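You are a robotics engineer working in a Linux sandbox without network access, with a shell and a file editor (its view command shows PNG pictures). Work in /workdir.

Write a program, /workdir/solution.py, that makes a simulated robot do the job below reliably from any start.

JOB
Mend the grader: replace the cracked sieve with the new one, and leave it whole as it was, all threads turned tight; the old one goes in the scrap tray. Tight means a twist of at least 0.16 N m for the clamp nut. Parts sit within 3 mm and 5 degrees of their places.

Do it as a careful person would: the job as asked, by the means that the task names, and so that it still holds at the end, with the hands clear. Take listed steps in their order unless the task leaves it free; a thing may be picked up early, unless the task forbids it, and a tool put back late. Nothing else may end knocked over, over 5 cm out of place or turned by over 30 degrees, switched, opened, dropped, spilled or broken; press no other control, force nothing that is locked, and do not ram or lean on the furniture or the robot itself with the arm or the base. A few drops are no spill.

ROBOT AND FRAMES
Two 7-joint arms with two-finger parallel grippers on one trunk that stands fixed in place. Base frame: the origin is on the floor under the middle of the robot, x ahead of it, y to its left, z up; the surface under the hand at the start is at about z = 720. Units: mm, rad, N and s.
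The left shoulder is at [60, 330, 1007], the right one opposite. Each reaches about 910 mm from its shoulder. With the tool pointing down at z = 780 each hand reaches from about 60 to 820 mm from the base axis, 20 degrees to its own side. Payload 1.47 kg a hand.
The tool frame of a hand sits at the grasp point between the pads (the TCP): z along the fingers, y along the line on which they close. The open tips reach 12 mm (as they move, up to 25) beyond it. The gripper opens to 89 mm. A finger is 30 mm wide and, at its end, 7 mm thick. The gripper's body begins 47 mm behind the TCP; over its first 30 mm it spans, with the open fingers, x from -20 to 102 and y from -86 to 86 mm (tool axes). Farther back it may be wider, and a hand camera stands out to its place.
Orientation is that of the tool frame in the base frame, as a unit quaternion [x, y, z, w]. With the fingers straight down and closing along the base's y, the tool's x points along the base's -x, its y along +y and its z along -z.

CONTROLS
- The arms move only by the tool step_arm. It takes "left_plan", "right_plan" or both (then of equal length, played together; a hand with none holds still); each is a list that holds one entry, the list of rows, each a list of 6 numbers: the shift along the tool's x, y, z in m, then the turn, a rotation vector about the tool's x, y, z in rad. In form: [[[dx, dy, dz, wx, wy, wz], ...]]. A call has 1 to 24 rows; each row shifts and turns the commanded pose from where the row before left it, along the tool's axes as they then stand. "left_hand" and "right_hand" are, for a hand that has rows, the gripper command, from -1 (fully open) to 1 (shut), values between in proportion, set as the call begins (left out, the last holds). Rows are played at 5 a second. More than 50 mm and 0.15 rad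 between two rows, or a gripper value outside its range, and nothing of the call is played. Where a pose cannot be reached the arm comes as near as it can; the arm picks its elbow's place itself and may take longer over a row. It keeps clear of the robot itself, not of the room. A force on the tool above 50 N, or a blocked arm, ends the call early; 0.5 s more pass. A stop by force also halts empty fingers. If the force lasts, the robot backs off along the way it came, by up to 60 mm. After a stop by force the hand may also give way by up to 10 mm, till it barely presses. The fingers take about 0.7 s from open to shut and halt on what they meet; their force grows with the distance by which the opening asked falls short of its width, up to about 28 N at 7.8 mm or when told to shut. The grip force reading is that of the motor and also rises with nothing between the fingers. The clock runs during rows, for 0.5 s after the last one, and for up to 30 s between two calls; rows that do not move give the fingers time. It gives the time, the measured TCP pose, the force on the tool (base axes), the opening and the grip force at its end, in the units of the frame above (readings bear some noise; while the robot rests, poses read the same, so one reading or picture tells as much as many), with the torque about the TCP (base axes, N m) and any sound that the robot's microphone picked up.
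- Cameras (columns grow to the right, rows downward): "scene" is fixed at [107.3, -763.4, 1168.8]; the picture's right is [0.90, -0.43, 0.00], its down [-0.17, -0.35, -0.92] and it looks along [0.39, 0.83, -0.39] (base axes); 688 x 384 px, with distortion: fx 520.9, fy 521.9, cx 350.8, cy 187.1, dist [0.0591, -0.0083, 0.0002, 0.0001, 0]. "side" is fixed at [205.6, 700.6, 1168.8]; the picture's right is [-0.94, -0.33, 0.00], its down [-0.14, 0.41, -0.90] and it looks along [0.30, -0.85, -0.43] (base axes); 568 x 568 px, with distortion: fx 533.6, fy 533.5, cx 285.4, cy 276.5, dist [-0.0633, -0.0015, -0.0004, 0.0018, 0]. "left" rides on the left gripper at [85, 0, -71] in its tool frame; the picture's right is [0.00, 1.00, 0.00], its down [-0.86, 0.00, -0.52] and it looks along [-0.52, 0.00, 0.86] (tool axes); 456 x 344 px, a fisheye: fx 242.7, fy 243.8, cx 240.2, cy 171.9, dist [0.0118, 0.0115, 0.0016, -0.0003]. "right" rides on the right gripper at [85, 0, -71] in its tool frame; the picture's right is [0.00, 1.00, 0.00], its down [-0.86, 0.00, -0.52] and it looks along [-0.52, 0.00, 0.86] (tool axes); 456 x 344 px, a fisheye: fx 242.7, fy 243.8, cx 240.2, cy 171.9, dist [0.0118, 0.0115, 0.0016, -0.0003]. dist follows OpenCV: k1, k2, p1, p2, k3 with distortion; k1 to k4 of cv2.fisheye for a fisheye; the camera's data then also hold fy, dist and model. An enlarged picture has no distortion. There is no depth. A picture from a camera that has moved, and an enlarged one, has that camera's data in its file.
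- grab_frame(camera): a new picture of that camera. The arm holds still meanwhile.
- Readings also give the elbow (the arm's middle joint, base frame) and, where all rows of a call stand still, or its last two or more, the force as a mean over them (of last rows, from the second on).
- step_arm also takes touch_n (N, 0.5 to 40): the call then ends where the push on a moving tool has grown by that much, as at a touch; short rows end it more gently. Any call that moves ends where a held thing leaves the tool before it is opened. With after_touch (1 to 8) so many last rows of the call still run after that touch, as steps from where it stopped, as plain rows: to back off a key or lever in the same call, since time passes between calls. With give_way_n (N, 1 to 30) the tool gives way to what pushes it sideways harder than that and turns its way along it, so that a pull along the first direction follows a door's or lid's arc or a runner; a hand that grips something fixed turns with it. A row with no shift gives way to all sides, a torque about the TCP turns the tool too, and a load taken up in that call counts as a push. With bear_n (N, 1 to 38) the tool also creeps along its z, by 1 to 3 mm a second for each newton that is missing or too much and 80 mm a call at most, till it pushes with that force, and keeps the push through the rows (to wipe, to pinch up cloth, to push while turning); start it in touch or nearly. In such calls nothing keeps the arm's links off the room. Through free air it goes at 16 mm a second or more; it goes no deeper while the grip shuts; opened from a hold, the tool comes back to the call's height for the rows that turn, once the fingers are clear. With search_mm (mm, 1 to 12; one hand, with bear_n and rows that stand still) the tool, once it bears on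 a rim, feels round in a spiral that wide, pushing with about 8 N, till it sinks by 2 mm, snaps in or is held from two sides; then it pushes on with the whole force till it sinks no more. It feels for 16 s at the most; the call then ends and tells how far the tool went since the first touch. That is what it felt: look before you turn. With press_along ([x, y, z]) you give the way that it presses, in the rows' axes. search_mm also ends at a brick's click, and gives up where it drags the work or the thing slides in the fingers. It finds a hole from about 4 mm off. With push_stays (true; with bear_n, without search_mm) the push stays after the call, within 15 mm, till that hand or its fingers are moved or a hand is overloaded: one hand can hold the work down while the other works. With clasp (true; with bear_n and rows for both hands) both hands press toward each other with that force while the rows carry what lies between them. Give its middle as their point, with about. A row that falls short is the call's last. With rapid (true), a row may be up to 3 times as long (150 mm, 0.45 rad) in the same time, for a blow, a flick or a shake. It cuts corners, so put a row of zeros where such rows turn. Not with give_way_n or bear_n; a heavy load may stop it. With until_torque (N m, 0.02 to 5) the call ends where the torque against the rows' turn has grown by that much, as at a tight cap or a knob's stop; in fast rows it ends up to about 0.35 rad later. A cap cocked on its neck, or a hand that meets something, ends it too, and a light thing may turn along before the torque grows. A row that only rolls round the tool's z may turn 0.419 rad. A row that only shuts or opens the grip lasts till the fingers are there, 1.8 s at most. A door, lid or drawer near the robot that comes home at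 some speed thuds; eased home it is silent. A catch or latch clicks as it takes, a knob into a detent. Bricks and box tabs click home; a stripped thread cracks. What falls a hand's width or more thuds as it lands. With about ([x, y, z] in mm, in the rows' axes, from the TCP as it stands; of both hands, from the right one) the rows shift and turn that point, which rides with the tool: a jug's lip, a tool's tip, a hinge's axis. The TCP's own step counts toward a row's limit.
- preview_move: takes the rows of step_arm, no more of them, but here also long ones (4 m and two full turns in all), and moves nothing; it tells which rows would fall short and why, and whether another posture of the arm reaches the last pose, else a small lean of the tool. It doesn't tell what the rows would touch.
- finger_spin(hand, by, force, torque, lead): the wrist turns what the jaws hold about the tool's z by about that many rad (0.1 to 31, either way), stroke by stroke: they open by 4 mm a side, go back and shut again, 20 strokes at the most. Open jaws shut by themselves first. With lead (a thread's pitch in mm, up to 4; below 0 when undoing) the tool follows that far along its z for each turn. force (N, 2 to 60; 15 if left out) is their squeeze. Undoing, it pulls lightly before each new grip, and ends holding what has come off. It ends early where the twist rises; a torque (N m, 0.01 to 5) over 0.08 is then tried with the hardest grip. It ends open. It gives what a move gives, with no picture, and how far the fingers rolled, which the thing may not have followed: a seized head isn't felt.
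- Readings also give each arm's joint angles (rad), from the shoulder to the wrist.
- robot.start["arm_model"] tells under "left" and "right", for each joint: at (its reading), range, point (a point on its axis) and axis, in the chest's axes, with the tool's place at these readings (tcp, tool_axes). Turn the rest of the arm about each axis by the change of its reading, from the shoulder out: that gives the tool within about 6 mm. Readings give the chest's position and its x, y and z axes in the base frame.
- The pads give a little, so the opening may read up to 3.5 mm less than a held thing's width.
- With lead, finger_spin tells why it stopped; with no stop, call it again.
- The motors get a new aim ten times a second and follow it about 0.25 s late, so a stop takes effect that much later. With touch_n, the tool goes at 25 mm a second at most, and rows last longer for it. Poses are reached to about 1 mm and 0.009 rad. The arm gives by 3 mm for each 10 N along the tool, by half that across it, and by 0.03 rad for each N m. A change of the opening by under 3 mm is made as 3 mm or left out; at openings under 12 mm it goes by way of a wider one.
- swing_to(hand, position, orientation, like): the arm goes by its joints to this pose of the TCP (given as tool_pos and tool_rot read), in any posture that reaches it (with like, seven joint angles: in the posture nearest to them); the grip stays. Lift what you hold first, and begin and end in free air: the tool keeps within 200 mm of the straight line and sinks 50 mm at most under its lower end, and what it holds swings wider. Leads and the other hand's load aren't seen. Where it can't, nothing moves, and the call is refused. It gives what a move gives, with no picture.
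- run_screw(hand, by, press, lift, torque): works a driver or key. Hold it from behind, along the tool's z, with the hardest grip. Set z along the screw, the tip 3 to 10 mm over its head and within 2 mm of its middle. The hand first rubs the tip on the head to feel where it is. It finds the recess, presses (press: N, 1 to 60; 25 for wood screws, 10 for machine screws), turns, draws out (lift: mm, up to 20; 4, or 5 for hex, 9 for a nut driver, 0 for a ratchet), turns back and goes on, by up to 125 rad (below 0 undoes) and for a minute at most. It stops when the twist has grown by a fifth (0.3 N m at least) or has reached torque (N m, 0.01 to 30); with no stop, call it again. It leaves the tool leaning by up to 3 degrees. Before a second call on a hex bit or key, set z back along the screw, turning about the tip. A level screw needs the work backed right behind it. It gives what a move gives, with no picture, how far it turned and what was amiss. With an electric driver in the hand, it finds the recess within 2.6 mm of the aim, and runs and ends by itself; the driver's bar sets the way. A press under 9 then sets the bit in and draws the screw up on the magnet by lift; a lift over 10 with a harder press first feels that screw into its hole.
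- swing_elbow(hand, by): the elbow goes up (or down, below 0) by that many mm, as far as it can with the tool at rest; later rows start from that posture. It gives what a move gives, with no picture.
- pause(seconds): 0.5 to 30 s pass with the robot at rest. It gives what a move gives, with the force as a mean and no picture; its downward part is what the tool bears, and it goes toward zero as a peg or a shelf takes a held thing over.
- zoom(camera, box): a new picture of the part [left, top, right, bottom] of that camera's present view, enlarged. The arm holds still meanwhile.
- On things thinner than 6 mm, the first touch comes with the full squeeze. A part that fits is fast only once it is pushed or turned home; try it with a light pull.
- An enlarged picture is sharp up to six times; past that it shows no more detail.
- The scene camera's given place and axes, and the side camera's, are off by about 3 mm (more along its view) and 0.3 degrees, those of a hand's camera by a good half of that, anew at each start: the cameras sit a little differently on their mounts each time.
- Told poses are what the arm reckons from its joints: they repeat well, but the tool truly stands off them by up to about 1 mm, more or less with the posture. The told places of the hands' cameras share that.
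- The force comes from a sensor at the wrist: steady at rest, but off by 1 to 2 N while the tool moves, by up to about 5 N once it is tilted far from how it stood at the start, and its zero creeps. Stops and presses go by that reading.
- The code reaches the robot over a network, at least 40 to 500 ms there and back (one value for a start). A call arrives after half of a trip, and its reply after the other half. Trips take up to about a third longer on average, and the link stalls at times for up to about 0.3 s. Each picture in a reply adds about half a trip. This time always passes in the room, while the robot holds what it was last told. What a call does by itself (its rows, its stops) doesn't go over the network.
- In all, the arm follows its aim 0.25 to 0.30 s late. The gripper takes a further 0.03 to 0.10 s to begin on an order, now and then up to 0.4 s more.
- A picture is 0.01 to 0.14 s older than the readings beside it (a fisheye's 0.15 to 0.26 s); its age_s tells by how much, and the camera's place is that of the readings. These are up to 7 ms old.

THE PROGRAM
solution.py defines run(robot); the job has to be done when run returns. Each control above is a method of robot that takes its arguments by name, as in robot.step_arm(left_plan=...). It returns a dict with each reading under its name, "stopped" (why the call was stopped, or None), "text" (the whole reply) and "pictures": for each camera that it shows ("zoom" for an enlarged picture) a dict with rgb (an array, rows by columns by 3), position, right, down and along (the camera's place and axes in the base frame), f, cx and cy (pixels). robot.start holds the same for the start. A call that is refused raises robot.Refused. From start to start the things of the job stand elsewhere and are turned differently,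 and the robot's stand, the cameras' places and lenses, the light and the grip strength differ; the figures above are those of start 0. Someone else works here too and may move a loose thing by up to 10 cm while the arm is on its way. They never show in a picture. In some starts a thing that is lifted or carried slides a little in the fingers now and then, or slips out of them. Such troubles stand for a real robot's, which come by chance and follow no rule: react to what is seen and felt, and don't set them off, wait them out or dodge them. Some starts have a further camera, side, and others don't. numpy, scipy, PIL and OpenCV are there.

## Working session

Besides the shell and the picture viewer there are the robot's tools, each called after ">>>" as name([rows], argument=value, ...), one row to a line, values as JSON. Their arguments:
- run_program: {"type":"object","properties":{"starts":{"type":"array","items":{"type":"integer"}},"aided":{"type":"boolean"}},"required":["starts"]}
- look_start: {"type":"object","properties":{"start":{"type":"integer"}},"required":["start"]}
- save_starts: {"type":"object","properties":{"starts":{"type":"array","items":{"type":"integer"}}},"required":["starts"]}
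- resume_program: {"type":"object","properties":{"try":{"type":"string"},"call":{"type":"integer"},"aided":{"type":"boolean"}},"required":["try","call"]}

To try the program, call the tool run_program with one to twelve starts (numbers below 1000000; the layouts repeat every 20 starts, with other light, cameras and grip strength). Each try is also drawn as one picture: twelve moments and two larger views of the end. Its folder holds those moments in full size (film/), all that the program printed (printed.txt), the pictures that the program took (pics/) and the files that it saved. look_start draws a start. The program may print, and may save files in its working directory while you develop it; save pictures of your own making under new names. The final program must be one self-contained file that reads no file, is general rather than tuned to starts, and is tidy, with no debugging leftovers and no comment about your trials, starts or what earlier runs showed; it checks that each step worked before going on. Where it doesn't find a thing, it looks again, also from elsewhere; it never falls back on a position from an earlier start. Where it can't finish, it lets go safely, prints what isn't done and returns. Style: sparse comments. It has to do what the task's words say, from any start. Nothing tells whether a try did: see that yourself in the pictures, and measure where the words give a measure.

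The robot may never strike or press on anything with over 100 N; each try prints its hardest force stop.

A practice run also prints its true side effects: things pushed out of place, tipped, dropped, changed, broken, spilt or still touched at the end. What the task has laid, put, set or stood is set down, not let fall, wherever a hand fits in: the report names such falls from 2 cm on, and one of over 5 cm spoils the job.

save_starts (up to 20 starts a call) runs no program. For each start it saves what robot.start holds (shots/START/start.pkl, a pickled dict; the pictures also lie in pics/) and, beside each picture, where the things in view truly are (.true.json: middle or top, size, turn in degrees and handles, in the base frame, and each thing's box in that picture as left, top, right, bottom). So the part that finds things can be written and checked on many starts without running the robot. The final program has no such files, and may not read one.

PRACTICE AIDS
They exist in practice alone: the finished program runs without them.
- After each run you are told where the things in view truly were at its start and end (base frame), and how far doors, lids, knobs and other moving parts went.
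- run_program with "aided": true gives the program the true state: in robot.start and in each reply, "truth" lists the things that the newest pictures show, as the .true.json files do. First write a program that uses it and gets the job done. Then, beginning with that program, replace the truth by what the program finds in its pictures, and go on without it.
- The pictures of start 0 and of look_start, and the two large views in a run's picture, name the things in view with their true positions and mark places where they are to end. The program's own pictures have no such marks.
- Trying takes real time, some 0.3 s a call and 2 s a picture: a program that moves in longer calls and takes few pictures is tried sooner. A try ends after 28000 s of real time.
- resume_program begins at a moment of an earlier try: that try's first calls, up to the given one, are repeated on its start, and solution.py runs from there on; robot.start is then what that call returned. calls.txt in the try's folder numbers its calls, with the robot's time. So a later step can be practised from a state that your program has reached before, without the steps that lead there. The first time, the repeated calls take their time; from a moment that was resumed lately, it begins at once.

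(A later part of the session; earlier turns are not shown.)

```bash
cd /workdir; sed -n 325,395p src/d_job.py; cat src/b_find.py src/c_arm.py
```

```text
            raise Lost(f"the {part.name} is not where it was")
        if part.shape.holes:
            yaw, match = hole_yaw(view, part.shape, pose)
            pose[5] = yaw if match > 0.4 else pose[5]
        part.pose = pose
        return apart(pose, before)

    def sight_held(self, arm, part, also=()):
        """Measure how a part sits in the fingers. Gives the view, and whether that was clear."""
        hand = arm.pose()
        guess = part.carried_to(hand)
        view = arm.look(np.vstack([part.around(8), *also]))
        if part is self.nut:
            pose, share = fit_nut(view, [guess, raised(guess, guess[2] - 6)], [2, 2, 2, 0.02, 0.02, 0.2])
        else:
            pose, share = best_fit(view, part.shape, guess, [3, 3, 3, 0.06, 0.06, 0])
        if share > 0.4:
            if part.shape.holes:
                yaw, match = hole_yaw(view, part.shape, pose)
                pose[5] = yaw if match > 0.4 else pose[5]
            part.pose = pose
            part.note_grip(hand)
        return view, share > 0.4

    # ------------------------------------------------------------ handling

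    def shift(self, part, goal):
        """Bring a part to the table, the tray or the post, finding it again whenever it gets away."""
        astray = False
        for _ in range(12):
            try:
                if astray:
                    self.let_go()
                    self.find(part)
                    astray = False
                if goal == "table" and not part.on_post or goal == "tray" and self.in_tray(part):
                    return
                if goal == "table":
                    self.plan_spots()
                arm = self.carrier(part.pose, {"table": part.spot, "tray": self.tray.pose, "post": self.axis}[goal])
                if arm is None:
                    self.hand_over(part)
                    continue
                self.take(arm, part, goal == "post")
                if goal == "table":
                    self.park(arm, part)
                elif goal == "tray":
                    self.scrap(arm, part)
                elif self.mount(arm, part):
                    return
            except Lost as why:
                print(f"Looking again: {why}.")
                part.setbacks += 1
                astray = True
        raise Unfinished(f"the {part.name} could not be brought to the {goal}")

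    def in_tray(self, part):
        offset = (part.pose - self.tray.pose)[:3] @ axes_of(self.tray.pose)
        return np.abs(offset[:2]).max() < 25 and offset[2] < 9 and lean_of(part.pose) < 0.1

    def hand_over(self, part):
        arm = self.carrier(part.pose)
        if arm is None:
            raise Unfinished(f"the {part.name} is out of reach")
        part.spot = self.free_spot(part, self.arms, every=True)
        self.take(arm, part, False)
        self.park(arm, part)

    def approach(self, part, yaw):
        """The hand's pose for taking a part, and how far back from there it hovers."""
        if part.on_post:


def grid(middle, span, step, z):
    g = np.arange(-(span // step), span // step + 1) * step
    x, y = np.meshgrid(g + middle[0], g + middle[1], indexing="ij")
    return np.dstack([x, y, np.full(x.shape, float(z))])


def find_grader(views, table):
    """The axis that fits the four coloured bands best in all views, and how well."""
    best = np.array([560.0, 0.0])
    for span, step, heights in ((500, 10, (16.5,)), (50, 2, (9, 24))):
        places = grid(best, span, step, table).reshape(-1, 3)
        total = np.zeros(len(places))
        for view in views:
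            facing = np.arctan2(*(view.eye - places)[:, 1::-1].T)
            a = facing[:, None] + np.radians([-60, -30, 0, 30, 60])
            wall = places[:, None] + 56 * np.dstack([np.cos(a), np.sin(a), 0 * a])
            bands = []
            for k, colour in enumerate(("green", "blue", "yellow", "red")):
                seen = [view.sample(tint(view.log, colour), wall + (26 + 21 * k + h) * UP) for h in heights]
                bands.append(np.clip(np.nan_to_num(seen) / 0.25, 0, 1).mean((0, 2)))
            total += np.prod(bands, 0) ** 0.5
        best = places[total.argmax(), :2] if step > 2 else places[total > 0.97 * total.max() - 1e-9, :2].mean(0)
    return best, total.max()


def seek(view, shape, near, span, z, avoid=(), blockers=()):
    """The best level pose at height z within span of a place, and its score (1 at best)."""
    step = 2.0 if span < 200 else 3.0
    pad = int(shape.radius / step) + 4
    area = grid(near, span + pad * step, step, z)
    places = area[pad:-pad, pad:-pad]

    def layer(height, colour):
        points = area + height * UP
        image = view.sample(tint(view.log, colour), points)
        image[view.fingers_hide(points)] = np.nan
        for other, pose in blockers:
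            image[other.hides(pose, view.eye, points.reshape(-1, 3)).reshape(image.shape)] = np.nan
        return image

    def at(image, p):
        i, j = np.rint(p[:2] / step).astype(int) + pad
        return image[i:i + len(places), j:j + len(places)]

    high, low = layer(shape.high, shape.colour), layer(shape.low, shape.colour)
    allowed = apart(places, near) <= span
    for place, distance in avoid:
        allowed &= apart(places, place) > distance
    weight = 1.0
    if shape.bore:
        top = layer(shape.bore[1], "dark")
        around = np.max([at(top, p) for p in ring(10, 0, 8)], 0)
        hole = np.max([at(top, p) for p in disc(step, step)], 0)
        weight = np.clip(np.nan_to_num(hole - around) / 0.3, 0, 1)
    best, in_sight = (level(near, z), 0.0), 0.8 if shape is NUT else 0.5
    for yaw in [0] if shape.form is plain else np.arange(0, shape.period - 1e-6, 6 / shape.radius * 1.5):
        rim = shape.rim[::3] @ rot(UP * yaw).T
        normals = np.cross(shape.tangents[:120:3] @ rot(UP * yaw).T, UP)
        total, count = np.zeros(allowed.shape), np.zeros(allowed.shape)
        for p, n in zip(rim, normals):
            inner, outer = p - 1.3 * step * n, p + 1.3 * step * n
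            far = (places[..., :2] + (p - view.eye)[:2]) @ n[:2] > 0
            drop = np.where(far, at(high, inner) - at(high, outer), at(low, inner) - at(low, outer))
            total += np.clip(np.nan_to_num(drop) / shape.contrast, -0.5, 1)
            count += np.isfinite(drop)
        score = cv2.blur(total / np.maximum(count, in_sight * len(rim)), (2, 2)) * weight * allowed
        if score.max() > best[1]:
            best = (level(places.reshape(-1, 3)[score.argmax()], z, yaw), score.max())
    return best


def hole_yaw(view, shape, pose):
    """The yaw of a sieve by its holes, nearest to the pose's, and how well the pattern fits."""
    points = disc(48, 1.5) + 1.5 * UP
    axes = axes_of(pose)
    placed = points @ axes.T + pose[:3]
    seen = view.sample(tint(view.log, shape.colour), placed)
    keep = np.isfinite(seen) & ~view.fingers_hide(placed) & ~shape.hit((view.eye - pose[:3]) @ axes, points, False)
    if keep.sum() < 300:
        return pose[5], 0.0
    turns = np.arange(-shape.period / 2, shape.period / 2, np.radians(1))
    solid = 1.0 - shape.pierced(points[keep], turns[:, None])
    match = unit(solid - solid.mean(1, keepdims=True)) @ unit(seen[keep] - seen[keep].mean() + 1e-9)
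    return pose[5] + turns[match.argmax()], match.max()


def bare_table(views, axis, table):
    """Places round the grader, and how far each is from anything but bare table."""
    places = grid(axis, 480, CELL, table)
    bare = np.zeros(places.shape[:2], bool)
    for view in views:
        smooth = cv2.GaussianBlur(view.log, (0, 0), 1.0)
        slope = np.hypot(*np.gradient(smooth, axis=(0, 1))).max(2)
        edges, colour = view.sample(cv2.dilate(slope, np.ones((2, 2))), places), view.sample(smooth, places)
        visible = np.isfinite(edges) & ~view.fingers_hide(places)
        nearby = visible & (np.abs(apart(places, axis) - 130) < 45)
        if nearby.sum() < 500:
            continue
        shade = np.nan_to_num(colour - np.median(colour[nearby], 0))
        calm = visible & (np.nan_to_num(edges) < 0.025) & (np.ptp(shade, axis=2) < 0.15) & (shade.mean(2) > -0.8)
        calm = cv2.morphologyEx(calm.astype(np.uint8), cv2.MORPH_OPEN, np.ones((5, 5)))
        labels = cv2.connectedComponents(calm, connectivity=4)[1]
        votes = np.bincount(labels[nearby & (calm > 0)], minlength=2)
        bare |= (labels == votes.argmax()) & (calm > 0)
    bare = cv2.morphologyEx(np.pad(bare, 2).astype(np.uint8), cv2.MORPH_CLOSE, np.ones((2, 2)))
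    return places, CELL * cv2.distanceTransform(bare, cv2.DIST_L2, 5)[2:-2, 2:-2]


# ---------------------------------------------------------------- arms

FLIP = np.diag([-1.0, 1.0, -1.0])
REACH = 680
PALM = 46
WRIST = (0.45, 5.4)


class Unfinished(Exception):
    """The job can't go on."""


class Lost(Exception):
    """A part is not where it should be, on its seat or in the fingers."""


def raised(pose, z):
    return np.array([*pose[:2], z, *pose[3:]])


def backed(pose, distance):
    return pose + [*distance * axes_of(pose)[:, 2], 0, 0, 0]


class Arm:
    """One arm. Its poses are written like a part's: zero lean points the fingers straight down."""

    def __init__(self, robot, name):
        self.robot, self.name, self.side = robot, name, 1 if name == "left" else -1
        self.reply = start = robot.start
        self.shoulder = start["chest position"] + start["arm_model"][name]["point"][0] @ np.array(start["chest axes"])
        self.fix = np.zeros(6)
        self.lens = View(start["pictures"][name], tool=self.tool())
        self.mount = (self.lens.eye - self.tool()[0]) @ self.tool()[1]
        self.aim = level((0, 0), 0, self.yaw_at(self.read("tool_pos"), np.pi + self.roll()))
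        self.aim = self.pose()
        self.held, self.resting, self.idle = None, False, np.zeros(3)

    def read(self, key):
        return np.array(self.reply[f"{self.name}_{key}"], float)

    def roll(self):
        return self.read("joint angles")[6]

    def tool(self):
        return self.read("tool_pos"), Rotation.from_quat(self.read("tool_rot")).as_matrix(), self.read("opening")

    def pose(self):
        position, axes, _ = self.tool()
        pose = pose_of(position, axes @ FLIP)
        pose[5] = self.aim[5] + wrap(pose[5] - self.aim[5])
        return pose

    def bearing(self, place):
        return np.arctan2(place[1] - self.shoulder[1], place[0] - self.shoulder[0])

    def yaw_at(self, place, wrist=0.9):
        """The yaw there with the wrist this far from the end of its travel."""
        return self.bearing(place) + self.side * wrist

    def wrist_for(self, place, yaw):
        return self.side * (yaw - self.bearing(place)) % (2 * np.pi)

    def distance(self, place):
        return apart(place, self.shoulder)

    def step(self, rows, **options):
        self.reply = self.robot.step_arm(**{f"{self.name}_plan": [np.array(rows, float).tolist()]}, **options)
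        self.resting = False
        return not self.reply["stopped"]

    def set_opening(self, width):
        self.step([[0] * 6], **{f"{self.name}_hand": float(np.clip(1 - width / 44.4, -1, 1))})
        return self.read("opening")

    def follow(self, poses, **options):
        """Go through the poses, one a row. False if something stopped the arm."""
        for first in range(0, len(poses), 24):
            path = [self.aim, *poses[first:first + 24]]
            frames = [axes_of(pose) @ FLIP for pose in path]
            rows = [[*(b[:3] - a[:3]) @ axes / 1000, *rotvec(axes.T @ turned)]
                    for a, b, axes, turned in zip(path, path[1:], frames, frames[1:])]
            if not self.step(rows, **options):
                here = self.pose()
                self.aim = min(path, key=lambda pose: np.abs(pose - here) @ [1, 1, 1, 99, 99, 99])
                self.aim = raised(self.aim, here[2]) if apart(self.aim, here) < 1.5 else here
                self.aim[5] = here[5]
                self.check_hold()
                return False
            self.aim = np.array(path[-1])
        self.check_hold()
        return True

    def check_hold(self):
        if self.held and self.read("opening") < self.held.width - 8:
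            self.held.carried_to(self.pose())
            raise Lost(f"the {self.held.name} has left the fingers")

    def go(self, goal):
        """A move through free air that eases in and out."""
        for _ in range(3):
            change = goal - self.aim
            rows = max(np.linalg.norm(change[:3]) / (30 if self.held else 45), np.linalg.norm(change[3:]) / 0.14)
            n = int(rows) + 3 if rows > 0.3 else 1
            speeds = np.minimum(np.minimum(np.arange(1, n + 1), np.arange(n, 0, -1)), 2)
            shares = [*np.cumsum(speeds) / speeds.sum(), 1, 1]
            if not self.follow([self.aim + share * change for share in shares]):
                raise Lost(f"the {self.name} arm was stopped on its way")
            error = self.pose() - goal
            if np.linalg.norm(error[:3]) < 2.5 and np.linalg.norm(error[3:]) < 0.03:
                self.aim = goal + 0.4 * error
                return
            self.aim = self.pose()
        raise Lost(f"the {self.name} arm can't reach {np.round(goal[:3])}")

    def crooked(self):
        return abs(self.read("joint angles")[2])

    def straighten(self):
        """Bring the elbow back over the forearm, so that the shoulder stays clear of its limits."""
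        roll = self.wrist_for(self.aim, self.aim[5]) - np.pi
        like = [-self.side * self.bearing(self.aim), -0.7, 0, 2.5, 0, 1.3, roll]
        turn = Rotation.from_matrix(axes_of(self.aim) @ FLIP).as_quat()
        with suppress(self.robot.Refused):
            self.reply = self.robot.swing_to(hand=self.name, position=self.aim[:3].tolist(),
                                             orientation=turn.tolist(), like=[float(q) for q in like])

    def tare(self):
        self.idle = self.read("wrist_force")

    def weigh(self):
        """The downward pull on the tool since it was tared."""
        self.step([[0] * 6] * 4)
        return (self.idle - self.read("mean force"))[2]

    def creep(self, goal, stride=1.2, force=3):
        """Gently to a pose. False if it meets something first."""
        n = int(np.linalg.norm((goal - self.aim)[:3]) / stride) + 1
        return self.follow(np.linspace(self.aim, goal, n + 1)[1:], touch_n=force)

    def feel(self, z, *pace):
        return self.creep(raised(self.aim, z), *pace)

    def twist(self, angle, pitch=0.0, stride=0.4, **options):
        """Roll clockwise as seen from above, following a thread. Gives the angle turned."""
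        before, roll, n = self.aim[5], self.roll(), int(abs(angle) / stride) + 1
        if self.step([[0, 0, pitch * angle / n / (2000 * np.pi), 0, 0, angle / n]] * n, **options):
            self.aim = self.aim - level((0, 0), pitch * angle / (2 * np.pi), angle)
        else:
            self.aim[5] += self.side * (self.roll() - roll)
            self.aim = self.pose()
        return before - self.aim[5]

    def look(self, points=None):
        """The hand camera's whole view, or the part of it round these points."""
        position, axes, _ = tool = self.tool()
        if points is None:
            picture = self.robot.grab_frame(camera=self.name)["pictures"][self.name]
        else:
            uv = self.lens.project((points - position) @ axes @ self.lens.tool[1].T + self.lens.tool[0])
            size = np.array(self.lens.rgb.shape[1::-1])
            low = np.clip(uv.min(0), 0, size - 40)
            box = [*low, *np.clip(uv.max(0), low + 40, size)]
            picture = self.robot.zoom(camera=self.name, box=[int(v) for v in box])["pictures"]["zoom"]
        # The camera's place is reckoned from the tool's, so that eye and hand agree.
        return View({**picture, "position": position + axes @ self.mount}, self.fix, tool)
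```

```bash
cd /workdir; cat src/a_vision.py; cat src/z_dev.py
```

```text
"""Replace the cracked sieve of the button grader.

Units are mm and rad in the base frame. The pose of a part is
[x, y, z of the middle of its foot, lean about x, lean about y, yaw].
"""
from contextlib import suppress

import cv2
import numpy as np
from scipy.optimize import least_squares
from scipy.spatial.transform import Rotation

UP = np.array([0.0, 0.0, 1.0])
CELL = 3.0


def rot(vector):
    return cv2.Rodrigues(np.array(vector, float))[0]


def rotvec(matrix):
    return Rotation.from_matrix(matrix).as_rotvec()


def wrap(angle, period=2 * np.pi):
    return (angle + period / 2) % period - period / 2


def unit(v):
    return v / np.linalg.norm(v, axis=-1, keepdims=True)


def apart(a, b):
    return np.linalg.norm(np.asarray(a)[..., :2] - np.asarray(b)[..., :2], axis=-1)


def level(xy, z, yaw=0.0):
    return np.array([xy[0], xy[1], z, 0.0, 0.0, yaw])


def axes_of(pose):
    return rot([pose[3], pose[4], 0]) @ rot(UP * pose[5])


def pose_of(position, axes):
    lean = np.cross(UP, axes[:, 2])
    lean *= np.arctan2(np.linalg.norm(lean), axes[2, 2]) / max(np.linalg.norm(lean), 1e-12)
    flat = rot(-lean) @ axes
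    return np.array([*position, lean[0], lean[1], np.arctan2(flat[1, 0], flat[0, 0])])


def lean_of(pose):
    return np.hypot(pose[3], pose[4])


def ring(radius, z=0.0, n=48, phase=0.0):
    a = phase + np.arange(n) * 2 * np.pi / n
    return np.column_stack([radius * np.cos(a), radius * np.sin(a), np.full(n, float(z))])


def disc(radius, step):
    g = np.arange(-(radius // step), radius // step + 1) * step
    x, y = np.meshgrid(g, g)
    keep = np.hypot(x, y) <= radius
    return np.column_stack([x[keep], y[keep], np.zeros(keep.sum())])


def fingertip(opening):
    """How far the tips reach beyond the TCP."""
    return np.interp(opening, [0, 20, 30, 40, 60, 89], [24.5, 25.5, 25, 24.4, 21.4, 12.7])


# ---------------------------------------------------------------- pictures

def tint(colours, name):
    r, g, b = colours[..., 0], colours[..., 1], colours[..., 2]
    if name == "yellow":
        return np.minimum(r, g) - b
    if name == "red":
        return r - np.maximum(g, b)
    if name == "green":
        return g - np.maximum(r, b)
    if name == "blue":
        return b - np.maximum(r, g)
    if name == "cream":
        return 3 * g - 2 * b
    return -(r + g + b) / 3


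class View:
    """A picture with its camera. fix corrects the mount; tool is (position, axes, opening)."""

    def __init__(self, picture, fix=np.zeros(6), tool=None):
        self.picture, self.tool = picture, tool
        self.rgb = cv2.GaussianBlur(np.asarray(picture["rgb"], np.float32), (0, 0), 0.7)
        self.log = np.log(self.rgb + 10)
        self.eye, self.axes = self.mounted(fix)

    def mounted(self, fix):
        told = np.column_stack([self.picture[k] for k in ("right", "down", "along")])
        return self.picture["position"] + told @ fix[:3], told @ rot(fix[3:])

    def project(self, points, plain=False):
        pic = self.picture
        x, y, z = np.moveaxis((points - self.eye) @ self.axes, -1, 0)
        k = pic.get("dist")
        if pic.get("model") == "fisheye" and not plain:
            r = np.hypot(x, y) + 1e-9
            t = np.arctan2(r, z)
            s = t * np.polyval([k[3], k[2], k[1], k[0], 1], np.minimum(t, 1.5) ** 2) / r
            u, v = x * s, y * s
        else:
            u, v = x / np.maximum(z, 1e-3), y / np.maximum(z, 1e-3)
            if k is not None and not plain:
                q = np.minimum(u * u + v * v, 2)
                s = np.polyval([k[4], k[1], k[0], 1], q)
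                u, v = (u * s + 2 * k[2] * u * v + k[3] * (q + 2 * u * u),
                        v * s + 2 * k[3] * u * v + k[2] * (q + 2 * v * v))
        return np.stack([pic["f"] * u + pic["cx"], pic.get("fy", pic["f"]) * v + pic["cy"]], -1)

    def sample(self, image, points):
        """Values of the image at the points; NaN outside it."""
        uv = np.clip(self.project(points), -9, 9999).astype(np.float32)
        flat = uv.reshape(-1, 2)
        rows = np.resize(flat, (-(-len(flat) // 1024), 1024, 2))
        got = cv2.remap(image, rows, None, cv2.INTER_LINEAR, borderValue=(np.nan,) * 3)
        return got.reshape(-1, *image.shape[2:])[:len(flat)].reshape(*uv.shape[:-1], *image.shape[2:])

    def fingers_hide(self, points):
        hidden = np.zeros(points.shape[:-1], bool)
        if self.tool is not None:
            position, axes, opening = self.tool
            eye, ray = (self.eye - position) @ axes, (points - self.eye) @ axes
            tip = fingertip(opening)
            for x in (17, 0, -17):
                t = (x - eye[0]) / np.minimum(ray[..., 0], -1e-6)
                out, z = np.abs(eye[1] + t * ray[..., 1]) - opening / 2, eye[2] + t * ray[..., 2]
                hidden |= (z < tip + 2) & (out > -2) & (out < 16 + 1.5 * np.maximum(0, tip - 30 - z))
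                hidden |= z < -42
        return hidden


# ---------------------------------------------------------------- shapes

def plain(angle):
    return 1.0


def lobed(angle):
    return 1 + 0.0675 * (np.cos(6 * angle) - 1)


def square(angle):
    return (np.cos(angle) ** 16 + np.sin(angle) ** 16) ** (-1 / 16)


class Shape:
    """Rings of (inner radius, outer radius, foot, top), the first one the widest, with rows of holes in a floor."""

    def __init__(self, colour, contrast, rings, holes=(), form=plain, period=0.0, bore=None):
        self.colour, self.contrast, self.rings, self.holes = colour, contrast, rings, holes
        self.form, self.period, self.bore = form, period, bore
        _, radius, self.low, self.high = rings[0]
        self.height = max(r[3] for r in rings)
        self.rim = ring(radius, 0, 120)
        self.rim *= np.reshape(self.swell(self.rim), (-1, 1))
        self.radius = np.linalg.norm(self.rim, axis=1).max()
        loops = [self.rim + self.high * UP, self.rim + self.low * UP]
        for count, radius, size in holes:
            loops += [middle + ring(size / 2, z, 14) for middle in ring(radius, 0, count) for z in (0, 3)]
        self.points = np.vstack(loops)
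        self.tangents = unit(np.vstack([np.roll(p, -1, 0) - np.roll(p, 1, 0) for p in loops]))
        self.on_rim = np.arange(len(self.points)) < 2 * len(self.rim)

    def swell(self, p):
        return self.form(np.arctan2(p[..., 1], p[..., 0]))

    def pierced(self, p, yaw=0.0):
        r, angle = np.hypot(p[..., 0], p[..., 1]), np.arctan2(p[..., 1], p[..., 0]) - yaw
        inside = np.zeros(angle.shape, bool)
        for count, radius, size in self.holes:
            a = wrap(angle, 2 * np.pi / count)
            inside |= np.hypot(r * np.cos(a) - radius, r * np.sin(a)) < size / 2
        return inside

    def hit(self, eye, points, floor=True):
        """Whether the rays from the eye through the points meet the shape (in its own frame)."""
        ray = points - eye
        ray = ray / np.minimum(ray[:, 2:], -1e-6)
        met = np.zeros(len(points), bool)
        for inner, outer, foot, top in self.rings:
            if floor or top > 3:
                levels = np.linspace(foot, top, int((top - foot) / 1.5) + 2)
                p = eye + (levels - eye[2])[:, None, None] * ray
                r = np.hypot(p[..., 0], p[..., 1]) / self.swell(p)
                solid = (r >= inner) & (r <= outer)
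                met |= (solid & ~self.pierced(p) if top <= 3 else solid).any(0)
        return met

    def hides(self, pose, eye, points):
        axes = axes_of(pose)
        return self.hit((eye - pose[:3]) @ axes, (points - pose[:3]) @ axes)


SIEVE_RINGS = [(53, 56, 6, 27), (49, 52.5, 0, 9), (0, 50, 0, 3), (0, 10, 0, 20)]
YELLOW = Shape("yellow", 0.3, SIEVE_RINGS, [(13, 38.8, 16), (6, 20.3, 16)], period=2 * np.pi)
RED = Shape("red", 0.3, SIEVE_RINGS, [(10, 36.7, 20)], period=np.pi / 5)
LID = Shape("cream", 0.08, [(0, 56, 6, 9.7), (0, 52.5, 0, 6), (0, 15, 9, 28)], bore=(5.7, 28))
NUT = Shape("dark", 0.5, [(0, 20, 4, 19), (0, 13, 0, 4)], form=lobed, period=np.pi / 3)
BASE = Shape("dark", 0.3, [(0, 70, 0, 10)])
COLUMN = Shape("dark", 0.3, [(0, 57, 12, 120), (0, 22, 120, 168)])
TRAY = Shape("dark", 0.15, [(75, 80, 0, 35), (0, 78, 0, 4)], form=square, period=np.pi / 2)


def outline(view, shape, pose, blockers=()):
    """The visible silhouette: indices of the shape's points, and outward directions in its frame."""
    axes = axes_of(pose)
    eye = (view.eye - pose[:3]) @ axes
    side = unit(np.cross(shape.points - eye, shape.tangents))
    a, b = shape.hit(eye, shape.points + 0.3 * side), shape.hit(eye, shape.points - 0.3 * side)
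    out = np.where(a[:, None], -side, side)
    keep = a != b
    for shift in (-2, 2):
        p = (shape.points + shift * out) @ axes.T + pose[:3]
        keep &= np.isfinite(view.sample(view.rgb[..., 0], p)) & ~view.fingers_hide(p)
        for other, other_pose in blockers:
            keep &= ~other.hides(other_pose, view.eye, p)
    return np.flatnonzero(keep), out[keep]


def trace(view, shape, pose, reach, blockers=(), rim_only=False):
    """Edges near the silhouette, as model points and the planes (camera frame) they should lie in."""
    index, out = outline(view, shape, pose, blockers)
    if rim_only:
        index, out = index[shape.on_rim[index]], out[shape.on_rim[index]]
    if len(index) < 8:
        return np.zeros((0, 3)), np.zeros((0, 3)), 0
    axes = axes_of(pose)
    p = shape.points[index] @ axes.T + pose[:3]
    out, along = out @ axes.T, shape.tangents[index] @ axes.T
    s = np.arange(-reach - 0.5, reach + 0.55, 0.1)
    lines = p[:, None] + s[:, None] * out[:, None]
    image = tint(view.rgb, shape.colour)
    profile = np.mean([view.sample(image, lines + d * along[:, None]) for d in (-0.7, 0, 0.7)], 0)
    drop = np.nan_to_num(profile[:, :-6] - profile[:, 6:])
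    drop = cv2.GaussianBlur(drop.astype(np.float32), (7, 1), 1.5)
    peak = drop.argmax(1)
    strength = drop.max(1)
    good = (peak > 0) & (peak < drop.shape[1] - 1) & (strength > max(0.8, 0.15 * np.median(strength)))
    seen = p + s[peak + 3][:, None] * out
    planes = unit(np.cross(seen - view.eye, along)) @ view.axes
    return shape.points[index][good], planes[good], len(index)


def misses(points, planes, pose, eye, axes):
    return (((points @ axes_of(pose).T + pose[:3] - eye) @ axes) * planes).sum(1)


def softened(errors, reach):
    e = errors / (reach / 6)
    return np.sign(e) * np.sqrt(np.log1p(e * e))


def fit(view, shape, pose, sigma, blockers=(), reaches=(4, 2, 1.2), rim_only=False):
    """Refine a pose; sigma is how well each of its values is known. Also gives the share of edges that agree."""
    start, sigma = np.array(pose, float), np.maximum(sigma, 1e-6)
    pose, share = start, 0.0
    for reach in reaches:
        points, planes, count = trace(view, shape, pose, reach, blockers, rim_only)
        if len(points) < 8:
            return start, 0.0

        def errors(x):
            return np.append(softened(misses(points, planes, start + x * sigma, view.eye, view.axes), reach), x)

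        pose = start + least_squares(errors, (pose - start) / sigma, max_nfev=30).x * sigma
        share = np.sum(np.abs(misses(points, planes, pose, view.eye, view.axes)) < 0.5) / count
    return pose, share


def best_of(fits):
    return max(fits, key=lambda found: found[1])


def best_fit(view, shape, pose, sigma):
    """A shining wall can pass for the rim, so the fit is begun in several ways."""
    flat = fit(view, shape, pose, np.multiply(sigma, [1, 1, 0, 0, 0, 0]), (), (5, 2.5), True)[0]
    ways = [(flat, (2, 1.2)), (pose, (3, 1.5, 1.2)), (pose, (7, 3, 1.5, 1.2))]
    return best_of(fit(view, shape, start, sigma, (), reaches, True) for start, reaches in ways)


def fit_nut(view, poses, sigma):
    """The best fit from any of the poses, each tried with the lobes turned four ways."""
    starts = [pose + level((0, 0), 0, turn) for pose in poses for turn in np.arange(4) * NUT.period / 4]
    return best_of(fit(view, NUT, start, sigma) for start in starts)


def fit_fallen(view, shape, pose, blockers):
    """A round part that seems to stand at a level pose may lean on something, or lie on top of it."""
    middle = pose[:3] + shape.high * UP
    ray = (view.eye - middle) / (view.eye - middle)[2]
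    ways = [(np.zeros(3), rise) for rise in (0, 12, 24)]
    ways += [(lean, 52 * np.sin(angle)) for angle in (0.15, 0.33, 0.5) for lean in ring(angle, 0, 8)]
    starts = [[*middle + rise * ray - shape.high * rot(lean)[:, 2], *lean[:2], pose[5]] for lean, rise in ways]
    fits = [fit(view, shape, start, [8, 8, 8, 0.15, 0.15, 0], blockers, (12, 6, 3, 1.5), True) for start in starts]
    return max(fits, key=lambda found: found[1] - 0.2 * lean_of(found[0]))


def looks_right(view, shape, pose):
    """Whether a round part's rim has its colour and its hub shows the dark bore."""
    def seen(radius, z):
        return np.median(view.sample(view.log, ring(radius, z) @ axes_of(pose).T + pose[:3]), 0)

    rim, hub = seen(54.5, shape.high), shape.rings[-1][3]
    colour = next((name for name in ("yellow", "red") if tint(rim, name) > 0.45), "cream")
    return colour == shape.colour and tint(seen(2, hub) - seen(8.5, hub), "dark") > 0.3


def fit_mount(views, items, rise):
    """Correct a hand camera's mount from views all round parts on one axis.

    items are (shape, pose, play, blockers); rise is how well their height is known.
    Gives the correction, the poses and the share of edges that agree in the worst view.
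    """
    sigma = np.array([9, 9, rise] + [2] * 3 + [0.003] * 3
                     + [s for item in items for s in (item[2], item[2], 0.2, 0.2)])

    def unpack(x):
        x = x * sigma
        return x[3:9], [item[1] + level(x[:2] + own[:2], x[2] + own[2], own[3])
                        for item, own in zip(items, x[9:].reshape(-1, 4))]

    def gaps(x):
        fix, poses = unpack(x)
        return [np.concatenate([misses(*edges[:2], pose, *view.mounted(fix)) for edges, pose in zip(row, poses)])
                for view, row in zip(views, seen)]

    x = np.zeros(len(sigma))
    for reach in (5, 3, 1.5, 1.2):
        fix, poses = unpack(x)
        for view in views:
            view.eye, view.axes = view.mounted(fix)
        seen = [[trace(view, item[0], pose, reach, item[3], True) for item, pose in zip(items, poses)]
                for view in views]
        x = least_squares(lambda x: np.append(0.3 * softened(np.concatenate(gaps(x)), reach), x), x, max_nfev=30).x
    shares = [np.sum(np.abs(e) < 0.5) / max(1, sum(edges[2] for edges in row)) for e, row in zip(gaps(x), seen)]
    return (*unpack(x), min(shares))


# ================================================================ practice harness
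import json, pickle, traceback, os, sys, time
np.set_printoptions(precision=2, suppress=True, linewidth=200)
REPLAY = None


def _pack(reply):
    out = {k: v for k, v in reply.items() if k != "pictures"}
    out["pictures"] = list(reply.get("pictures", {}))
    return out


def load_log(folder):
    import glob
    log = json.load(open(folder + "/log.json"))
    files = sorted(glob.glob(folder + "/pics/*.png"), key=lambda f: int(os.path.basename(f).split("_")[0]))
    first = [f for f in files if os.path.basename(f).startswith("000_")]
    files = files[len(first):]

    def load(path):
        d = json.load(open(path[:-4] + ".json"))
        d = {k: np.array(v, float) if isinstance(v, list) else v for k, v in d.items()}
        d["rgb"] = cv2.imread(path)[:, :, ::-1].copy()
        d["file"] = path
        return d
    for k, (name, kw, reply) in enumerate(log):
        reply["pictures"] = {c: load(f"{folder}/pics/000_{c}.png" if k == 0 else files.pop(0)) for c in reply["pictures"]}
    return log


class Spy:
    def __init__(self, robot, replay=None):
        self.robot, self.Refused, self.log, self.n, self.t = robot, robot.Refused, [], 0, 0
        self.queue = []
        self.start = robot.start
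        if not replay and int(round(self.start["left_tool_pos"][0] * 10)) % 2:
            self.start = {**self.start, "pictures": {k: v for k, v in self.start["pictures"].items() if k != "side"}}
        if replay:
            log = load_log(replay[0])
            self.start, self.queue = log[0][2], log[1:replay[1] + 1]
        self.log.append(("start", {}, _pack(self.start)))

    def __getattr__(self, name):
        def call(**kw):
            self.n += 1
            if self.queue:
                was, _, reply = self.queue.pop(0)
                assert was == name, (self.n, was, name)
            else:
                reply = getattr(self.robot, name)(**kw)
            self.log.append((name, kw, _pack(reply)))
            self.t = reply.get("t", self.t)
            if name == "step_arm":
                h = "left" if "left_plan" in kw else "right"
                extra = [l for l in reply["text"].split("\n") if not l.startswith(("left_", "right_", "chest", "t:", "left joints allow", "stops so far", "right joints allow")) and "changed by as much" not in l]
                opts = {k: v for k, v in kw.items() if "plan" not in k}
                if VERBOSE or extra:
                    print(f"   #{self.n} t{self.t} {h[0]} {len(kw[h + '_plan'][0])}r {opts} p{reply[h + '_tool_pos']} F{reply[h + '_wrist_force']} T{reply[h + '_wrist_torque'][2]} o{reply[h + '_opening']} j{reply[h + '_joint angles'][6]} {'STOP' if reply['stopped'] else ''} {extra or ''}")
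            elif name == "swing_to":
                print(f"   #{self.n} swing {kw['hand']} {reply[kw['hand'] + '_joint angles']}")
            elif False:
                print(f"   #{self.n} truth", [(t["name"].replace(" sieve", "").replace("grader ", ""), *[int(c) for c in t["centre"][:2]], int(t["foot_top_z"][0]), int(t["yaw"]), t["tilt"]) for t in reply["truth"] if "centre" in t and t["name"] in ("new sieve", "cracked sieve", "red sieve", "grader lid", "clamp nut", "grader base", "scrap tray")])
            return reply
        return call


VERBOSE = True
_depth = []
_print = print
_out = []


def print(*a):
    line = " ".join(str(x) for x in a)
    if REPLAY:
        return _print(line)
    with open("log.txt", "a") as f:
        f.write(line + "\n")
    if not line.startswith((" ", "==")):
        _print(line)


_names = {id(v): k for k, v in list(globals().items()) if isinstance(v, Shape)}
_p = lambda p: f"[{p[0]:.2f} {p[1]:.2f} {p[2]:.2f} | {np.degrees(p[3]):.1f} {np.degrees(p[4]):.1f} {np.degrees(p[5]):.1f}]"


def _watch(name, text):
    inner = globals()[name]

    def outer(*a, **k):
        _depth.append(0)
        r = inner(*a, **k)
        _depth.pop()
        if not _depth:
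            print(f" #{SPY.n} {name}", text(a, r))
        return r
    globals()[name] = outer


_watch("best_fit", lambda a, r: f"{_names[id(a[1])]} {_p(a[2])} -> {_p(r[0])} share {r[1]:.2f}")
_watch("fit", lambda a, r: f"{_names[id(a[1])]} {_p(a[2])} -> {_p(r[0])} share {r[1]:.2f}")
_watch("fit_nut", lambda a, r: f"NUT {_p(a[1][0])} -> {_p(r[0])} share {r[1]:.2f}")
_watch("fit_fallen", lambda a, r: f"{_names[id(a[1])]} {_p(a[2])} -> {_p(r[0])} share {r[1]:.2f}")
_watch("seek", lambda a, r: f"{_names[id(a[1])]} span {a[3]} -> {_p(r[0])} score {r[1]:.2f}")
_watch("hole_yaw", lambda a, r: f"{np.degrees(r[0]):.1f} match {r[1]:.2f}")
_watch("find_grader", lambda a, r: f"{r[0]} {r[1]:.2f}")
_watch("fit_mount", lambda a, r: f"fix {r[0][:3]} {r[0][3:] * 1000} {[_p(p) for p in r[1]]} share {r[2]:.2f}")
for _n in ("calibrate", "take", "park", "scrap", "mount", "seat", "unscrew", "lifts_off", "screw_on", "tighten", "find", "hand_over", "let_go", "inspect"):
    def _wrap(inner, n=_n):
        def outer(self, *a, **k):
            print(f"== #{SPY.n} t{SPY.t} {n}", [getattr(x, "name", x) for x in a if not isinstance(x, list)])
            return inner(self, *a, **k)
        return outer
    setattr(Job, _n, _wrap(getattr(Job, _n)))
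_run = run


def run(robot):
    global SPY
    SPY = Spy(robot, REPLAY)
    try:
        _run(SPY)
    except Exception:
        print(traceback.format_exc())
    finally:
        if getattr(robot, "offline", False) is not True:
            with open("log.json", "w") as f:
                json.dump(SPY.log, f, default=lambda o: np.asarray(o).tolist())
```

```bash
cd /workdir; cat tools/views.py tools/tight.py tools/build.py tools/ed.py tools/brief.py; ls runs | tail -15; ls runs/034_start404
```

```text
import sys,time,re; sys.path.insert(0,'/workdir/tools')
import soldev as S, numpy as np, cv2
from scipy.spatial.transform import Rotation
S.REPLAY=True
class X: n=0
S.SPY=X
class Run:
    def __init__(s,d,fixfrom=None):
        s.log=log=S.load_log(d)
        class R: start=log[0][2]
        s.job=S.Job(R); s.fix={}
        cam=None
        for l in open((fixfrom or d)+'/log.txt'):
            if 'calibrate' in l: cam='left' if 'left' in l else 'right'
            if 'fit_mount' in l:
                v=[float(x) for x in re.findall(r'-?\d+\.\d*',l.split("['")[0])]; s.fix[cam]=np.array(v[:3]+[x/1000 for x in v[3:6]])
    def view(s,n):
        log=s.log; cam=log[n][1]['camera']; r=next(log[m][2] for m in range(n,0,-1) if cam+'_tool_pos' in log[m][2])
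        tool=(np.array(r[cam+'_tool_pos']),Rotation.from_quat(r[cam+'_tool_rot']).as_matrix(),r[cam+'_opening'])
        arm=s.job.arms[cam=='right']
        return S.View({**list(log[n][2]['pictures'].values())[0],'position':tool[0]+tool[1]@arm.mount},s.fix.get(cam,np.zeros(6)),tool)
def draw(v,shape=None,pose=None,size=450):
    im=np.ascontiguousarray(v.picture['rgb'][:,:,::-1]); k=size/max(im.shape); im=cv2.resize(im,None,fx=k,fy=k)
    if shape is not None:
        for q in v.project(shape.points[shape.on_rim][::2]@S.axes_of(pose).T+pose[:3]): cv2.circle(im,(int(q[0]*k),int(q[1]*k)),1,(255,0,255),-1)
    return im
import sys,json,numpy as np
for d in sys.argv[1:]:
    log=json.load(open(d+'/log.json')); out=[]; yaw=None; rows=[]
    def nut(r):
        for t in r.get('truth') or []:
            if t['name']=='clamp nut' and 'yaw' in t: return t['yaw'],t['foot_top_z'][0]
    for n,(name,kw,r) in enumerate(log):
        if 'until_torque' in kw and (kw['until_torque']>0.1 or r['stopped']):
            h='left' if 'left_plan' in kw else 'right'; p=log[n-1][2]
            a,b=nut(p),nut(r)
            dy=f"{((a[0]-b[0]+180)%360-180):.1f}" if a and b else '?'
            out.append(f"{kw['until_torque']}{'S' if r['stopped'] else '-'} j{abs(np.degrees(r[h+'_joint angles'][6]-p[h+'_joint angles'][6])):.0f} n{dy} T0{p[h+'_wrist_torque'][2]:+.2f}")
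    print(d[-11:],' | '.join(out), b[1] if b else '')
import glob,sys
src=''.join(open(f).read() for f in sorted(glob.glob('/workdir/src/[a-y]_*.py')))
open('/workdir/tools/sol.py','w').write(src)
if len(sys.argv)>1:
    open('/workdir/solution.py','w').write(src+(open('/workdir/src/z_dev.py').read() if sys.argv[1]=='dev' else ''))
def sub(f,a,b):
    f='/workdir/src/'+f; s=open(f).read(); assert s.count(a)>=1,(f,a); open(f,'w').write(s.replace(a,b))
def between(f,a,b,new):
    f='/workdir/src/'+f; s=open(f).read(); i=s.index(a); j=s.index(b,i+1) if b else len(s); open(f,'w').write(s[:i]+new+s[j:])
import sys,re,os
for d in sys.argv[1:]:
    f=d+'/log.txt' if os.path.exists(d+'/log.txt') else d+'/printed.txt'
    L=open(f).read().split('\n'); print('#####',d)
    steps=[]; low=[]
    for l in L:
        if l.startswith('=='):
            m=re.match(r"== #(\d+) t([\d.]+) (\w+) \[(.*)\]",l); a=m[4].replace("'",'').replace(' sieve','').replace('clamp ','').replace('left','L').replace('right','R').replace(', True','').replace(', False','').replace(', ','.')
            steps.append(f"{m[3]}({a})@{m[1]}")
        elif l.startswith(' #'):
            m=re.search(r"(share|score|match) ([\d.]+)",l)
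            if m and float(m[2])<{'share':0.66,'score':0.8,'match':0.55}[m[1]]: low.append(l[:170])
        elif l.startswith('   #'):
            if ('[\'' in l or '["' in l) and 'truth' not in l and 'torque grew' not in l: low.append(l[:330])
        elif l.strip(): low.append(l[:200])
    print(' '.join(steps)); print('\n'.join(low))
031_start310
032_start310
033_start310
034_start313
034_start316
034_start400
034_start403
034_start404
034_start405
034_start406
034_start411
034_start412
034_start414
034_start418
034_start419
calls.txt
film
film.png
log.json
log.txt
pics
printed.txt
solution.py
```

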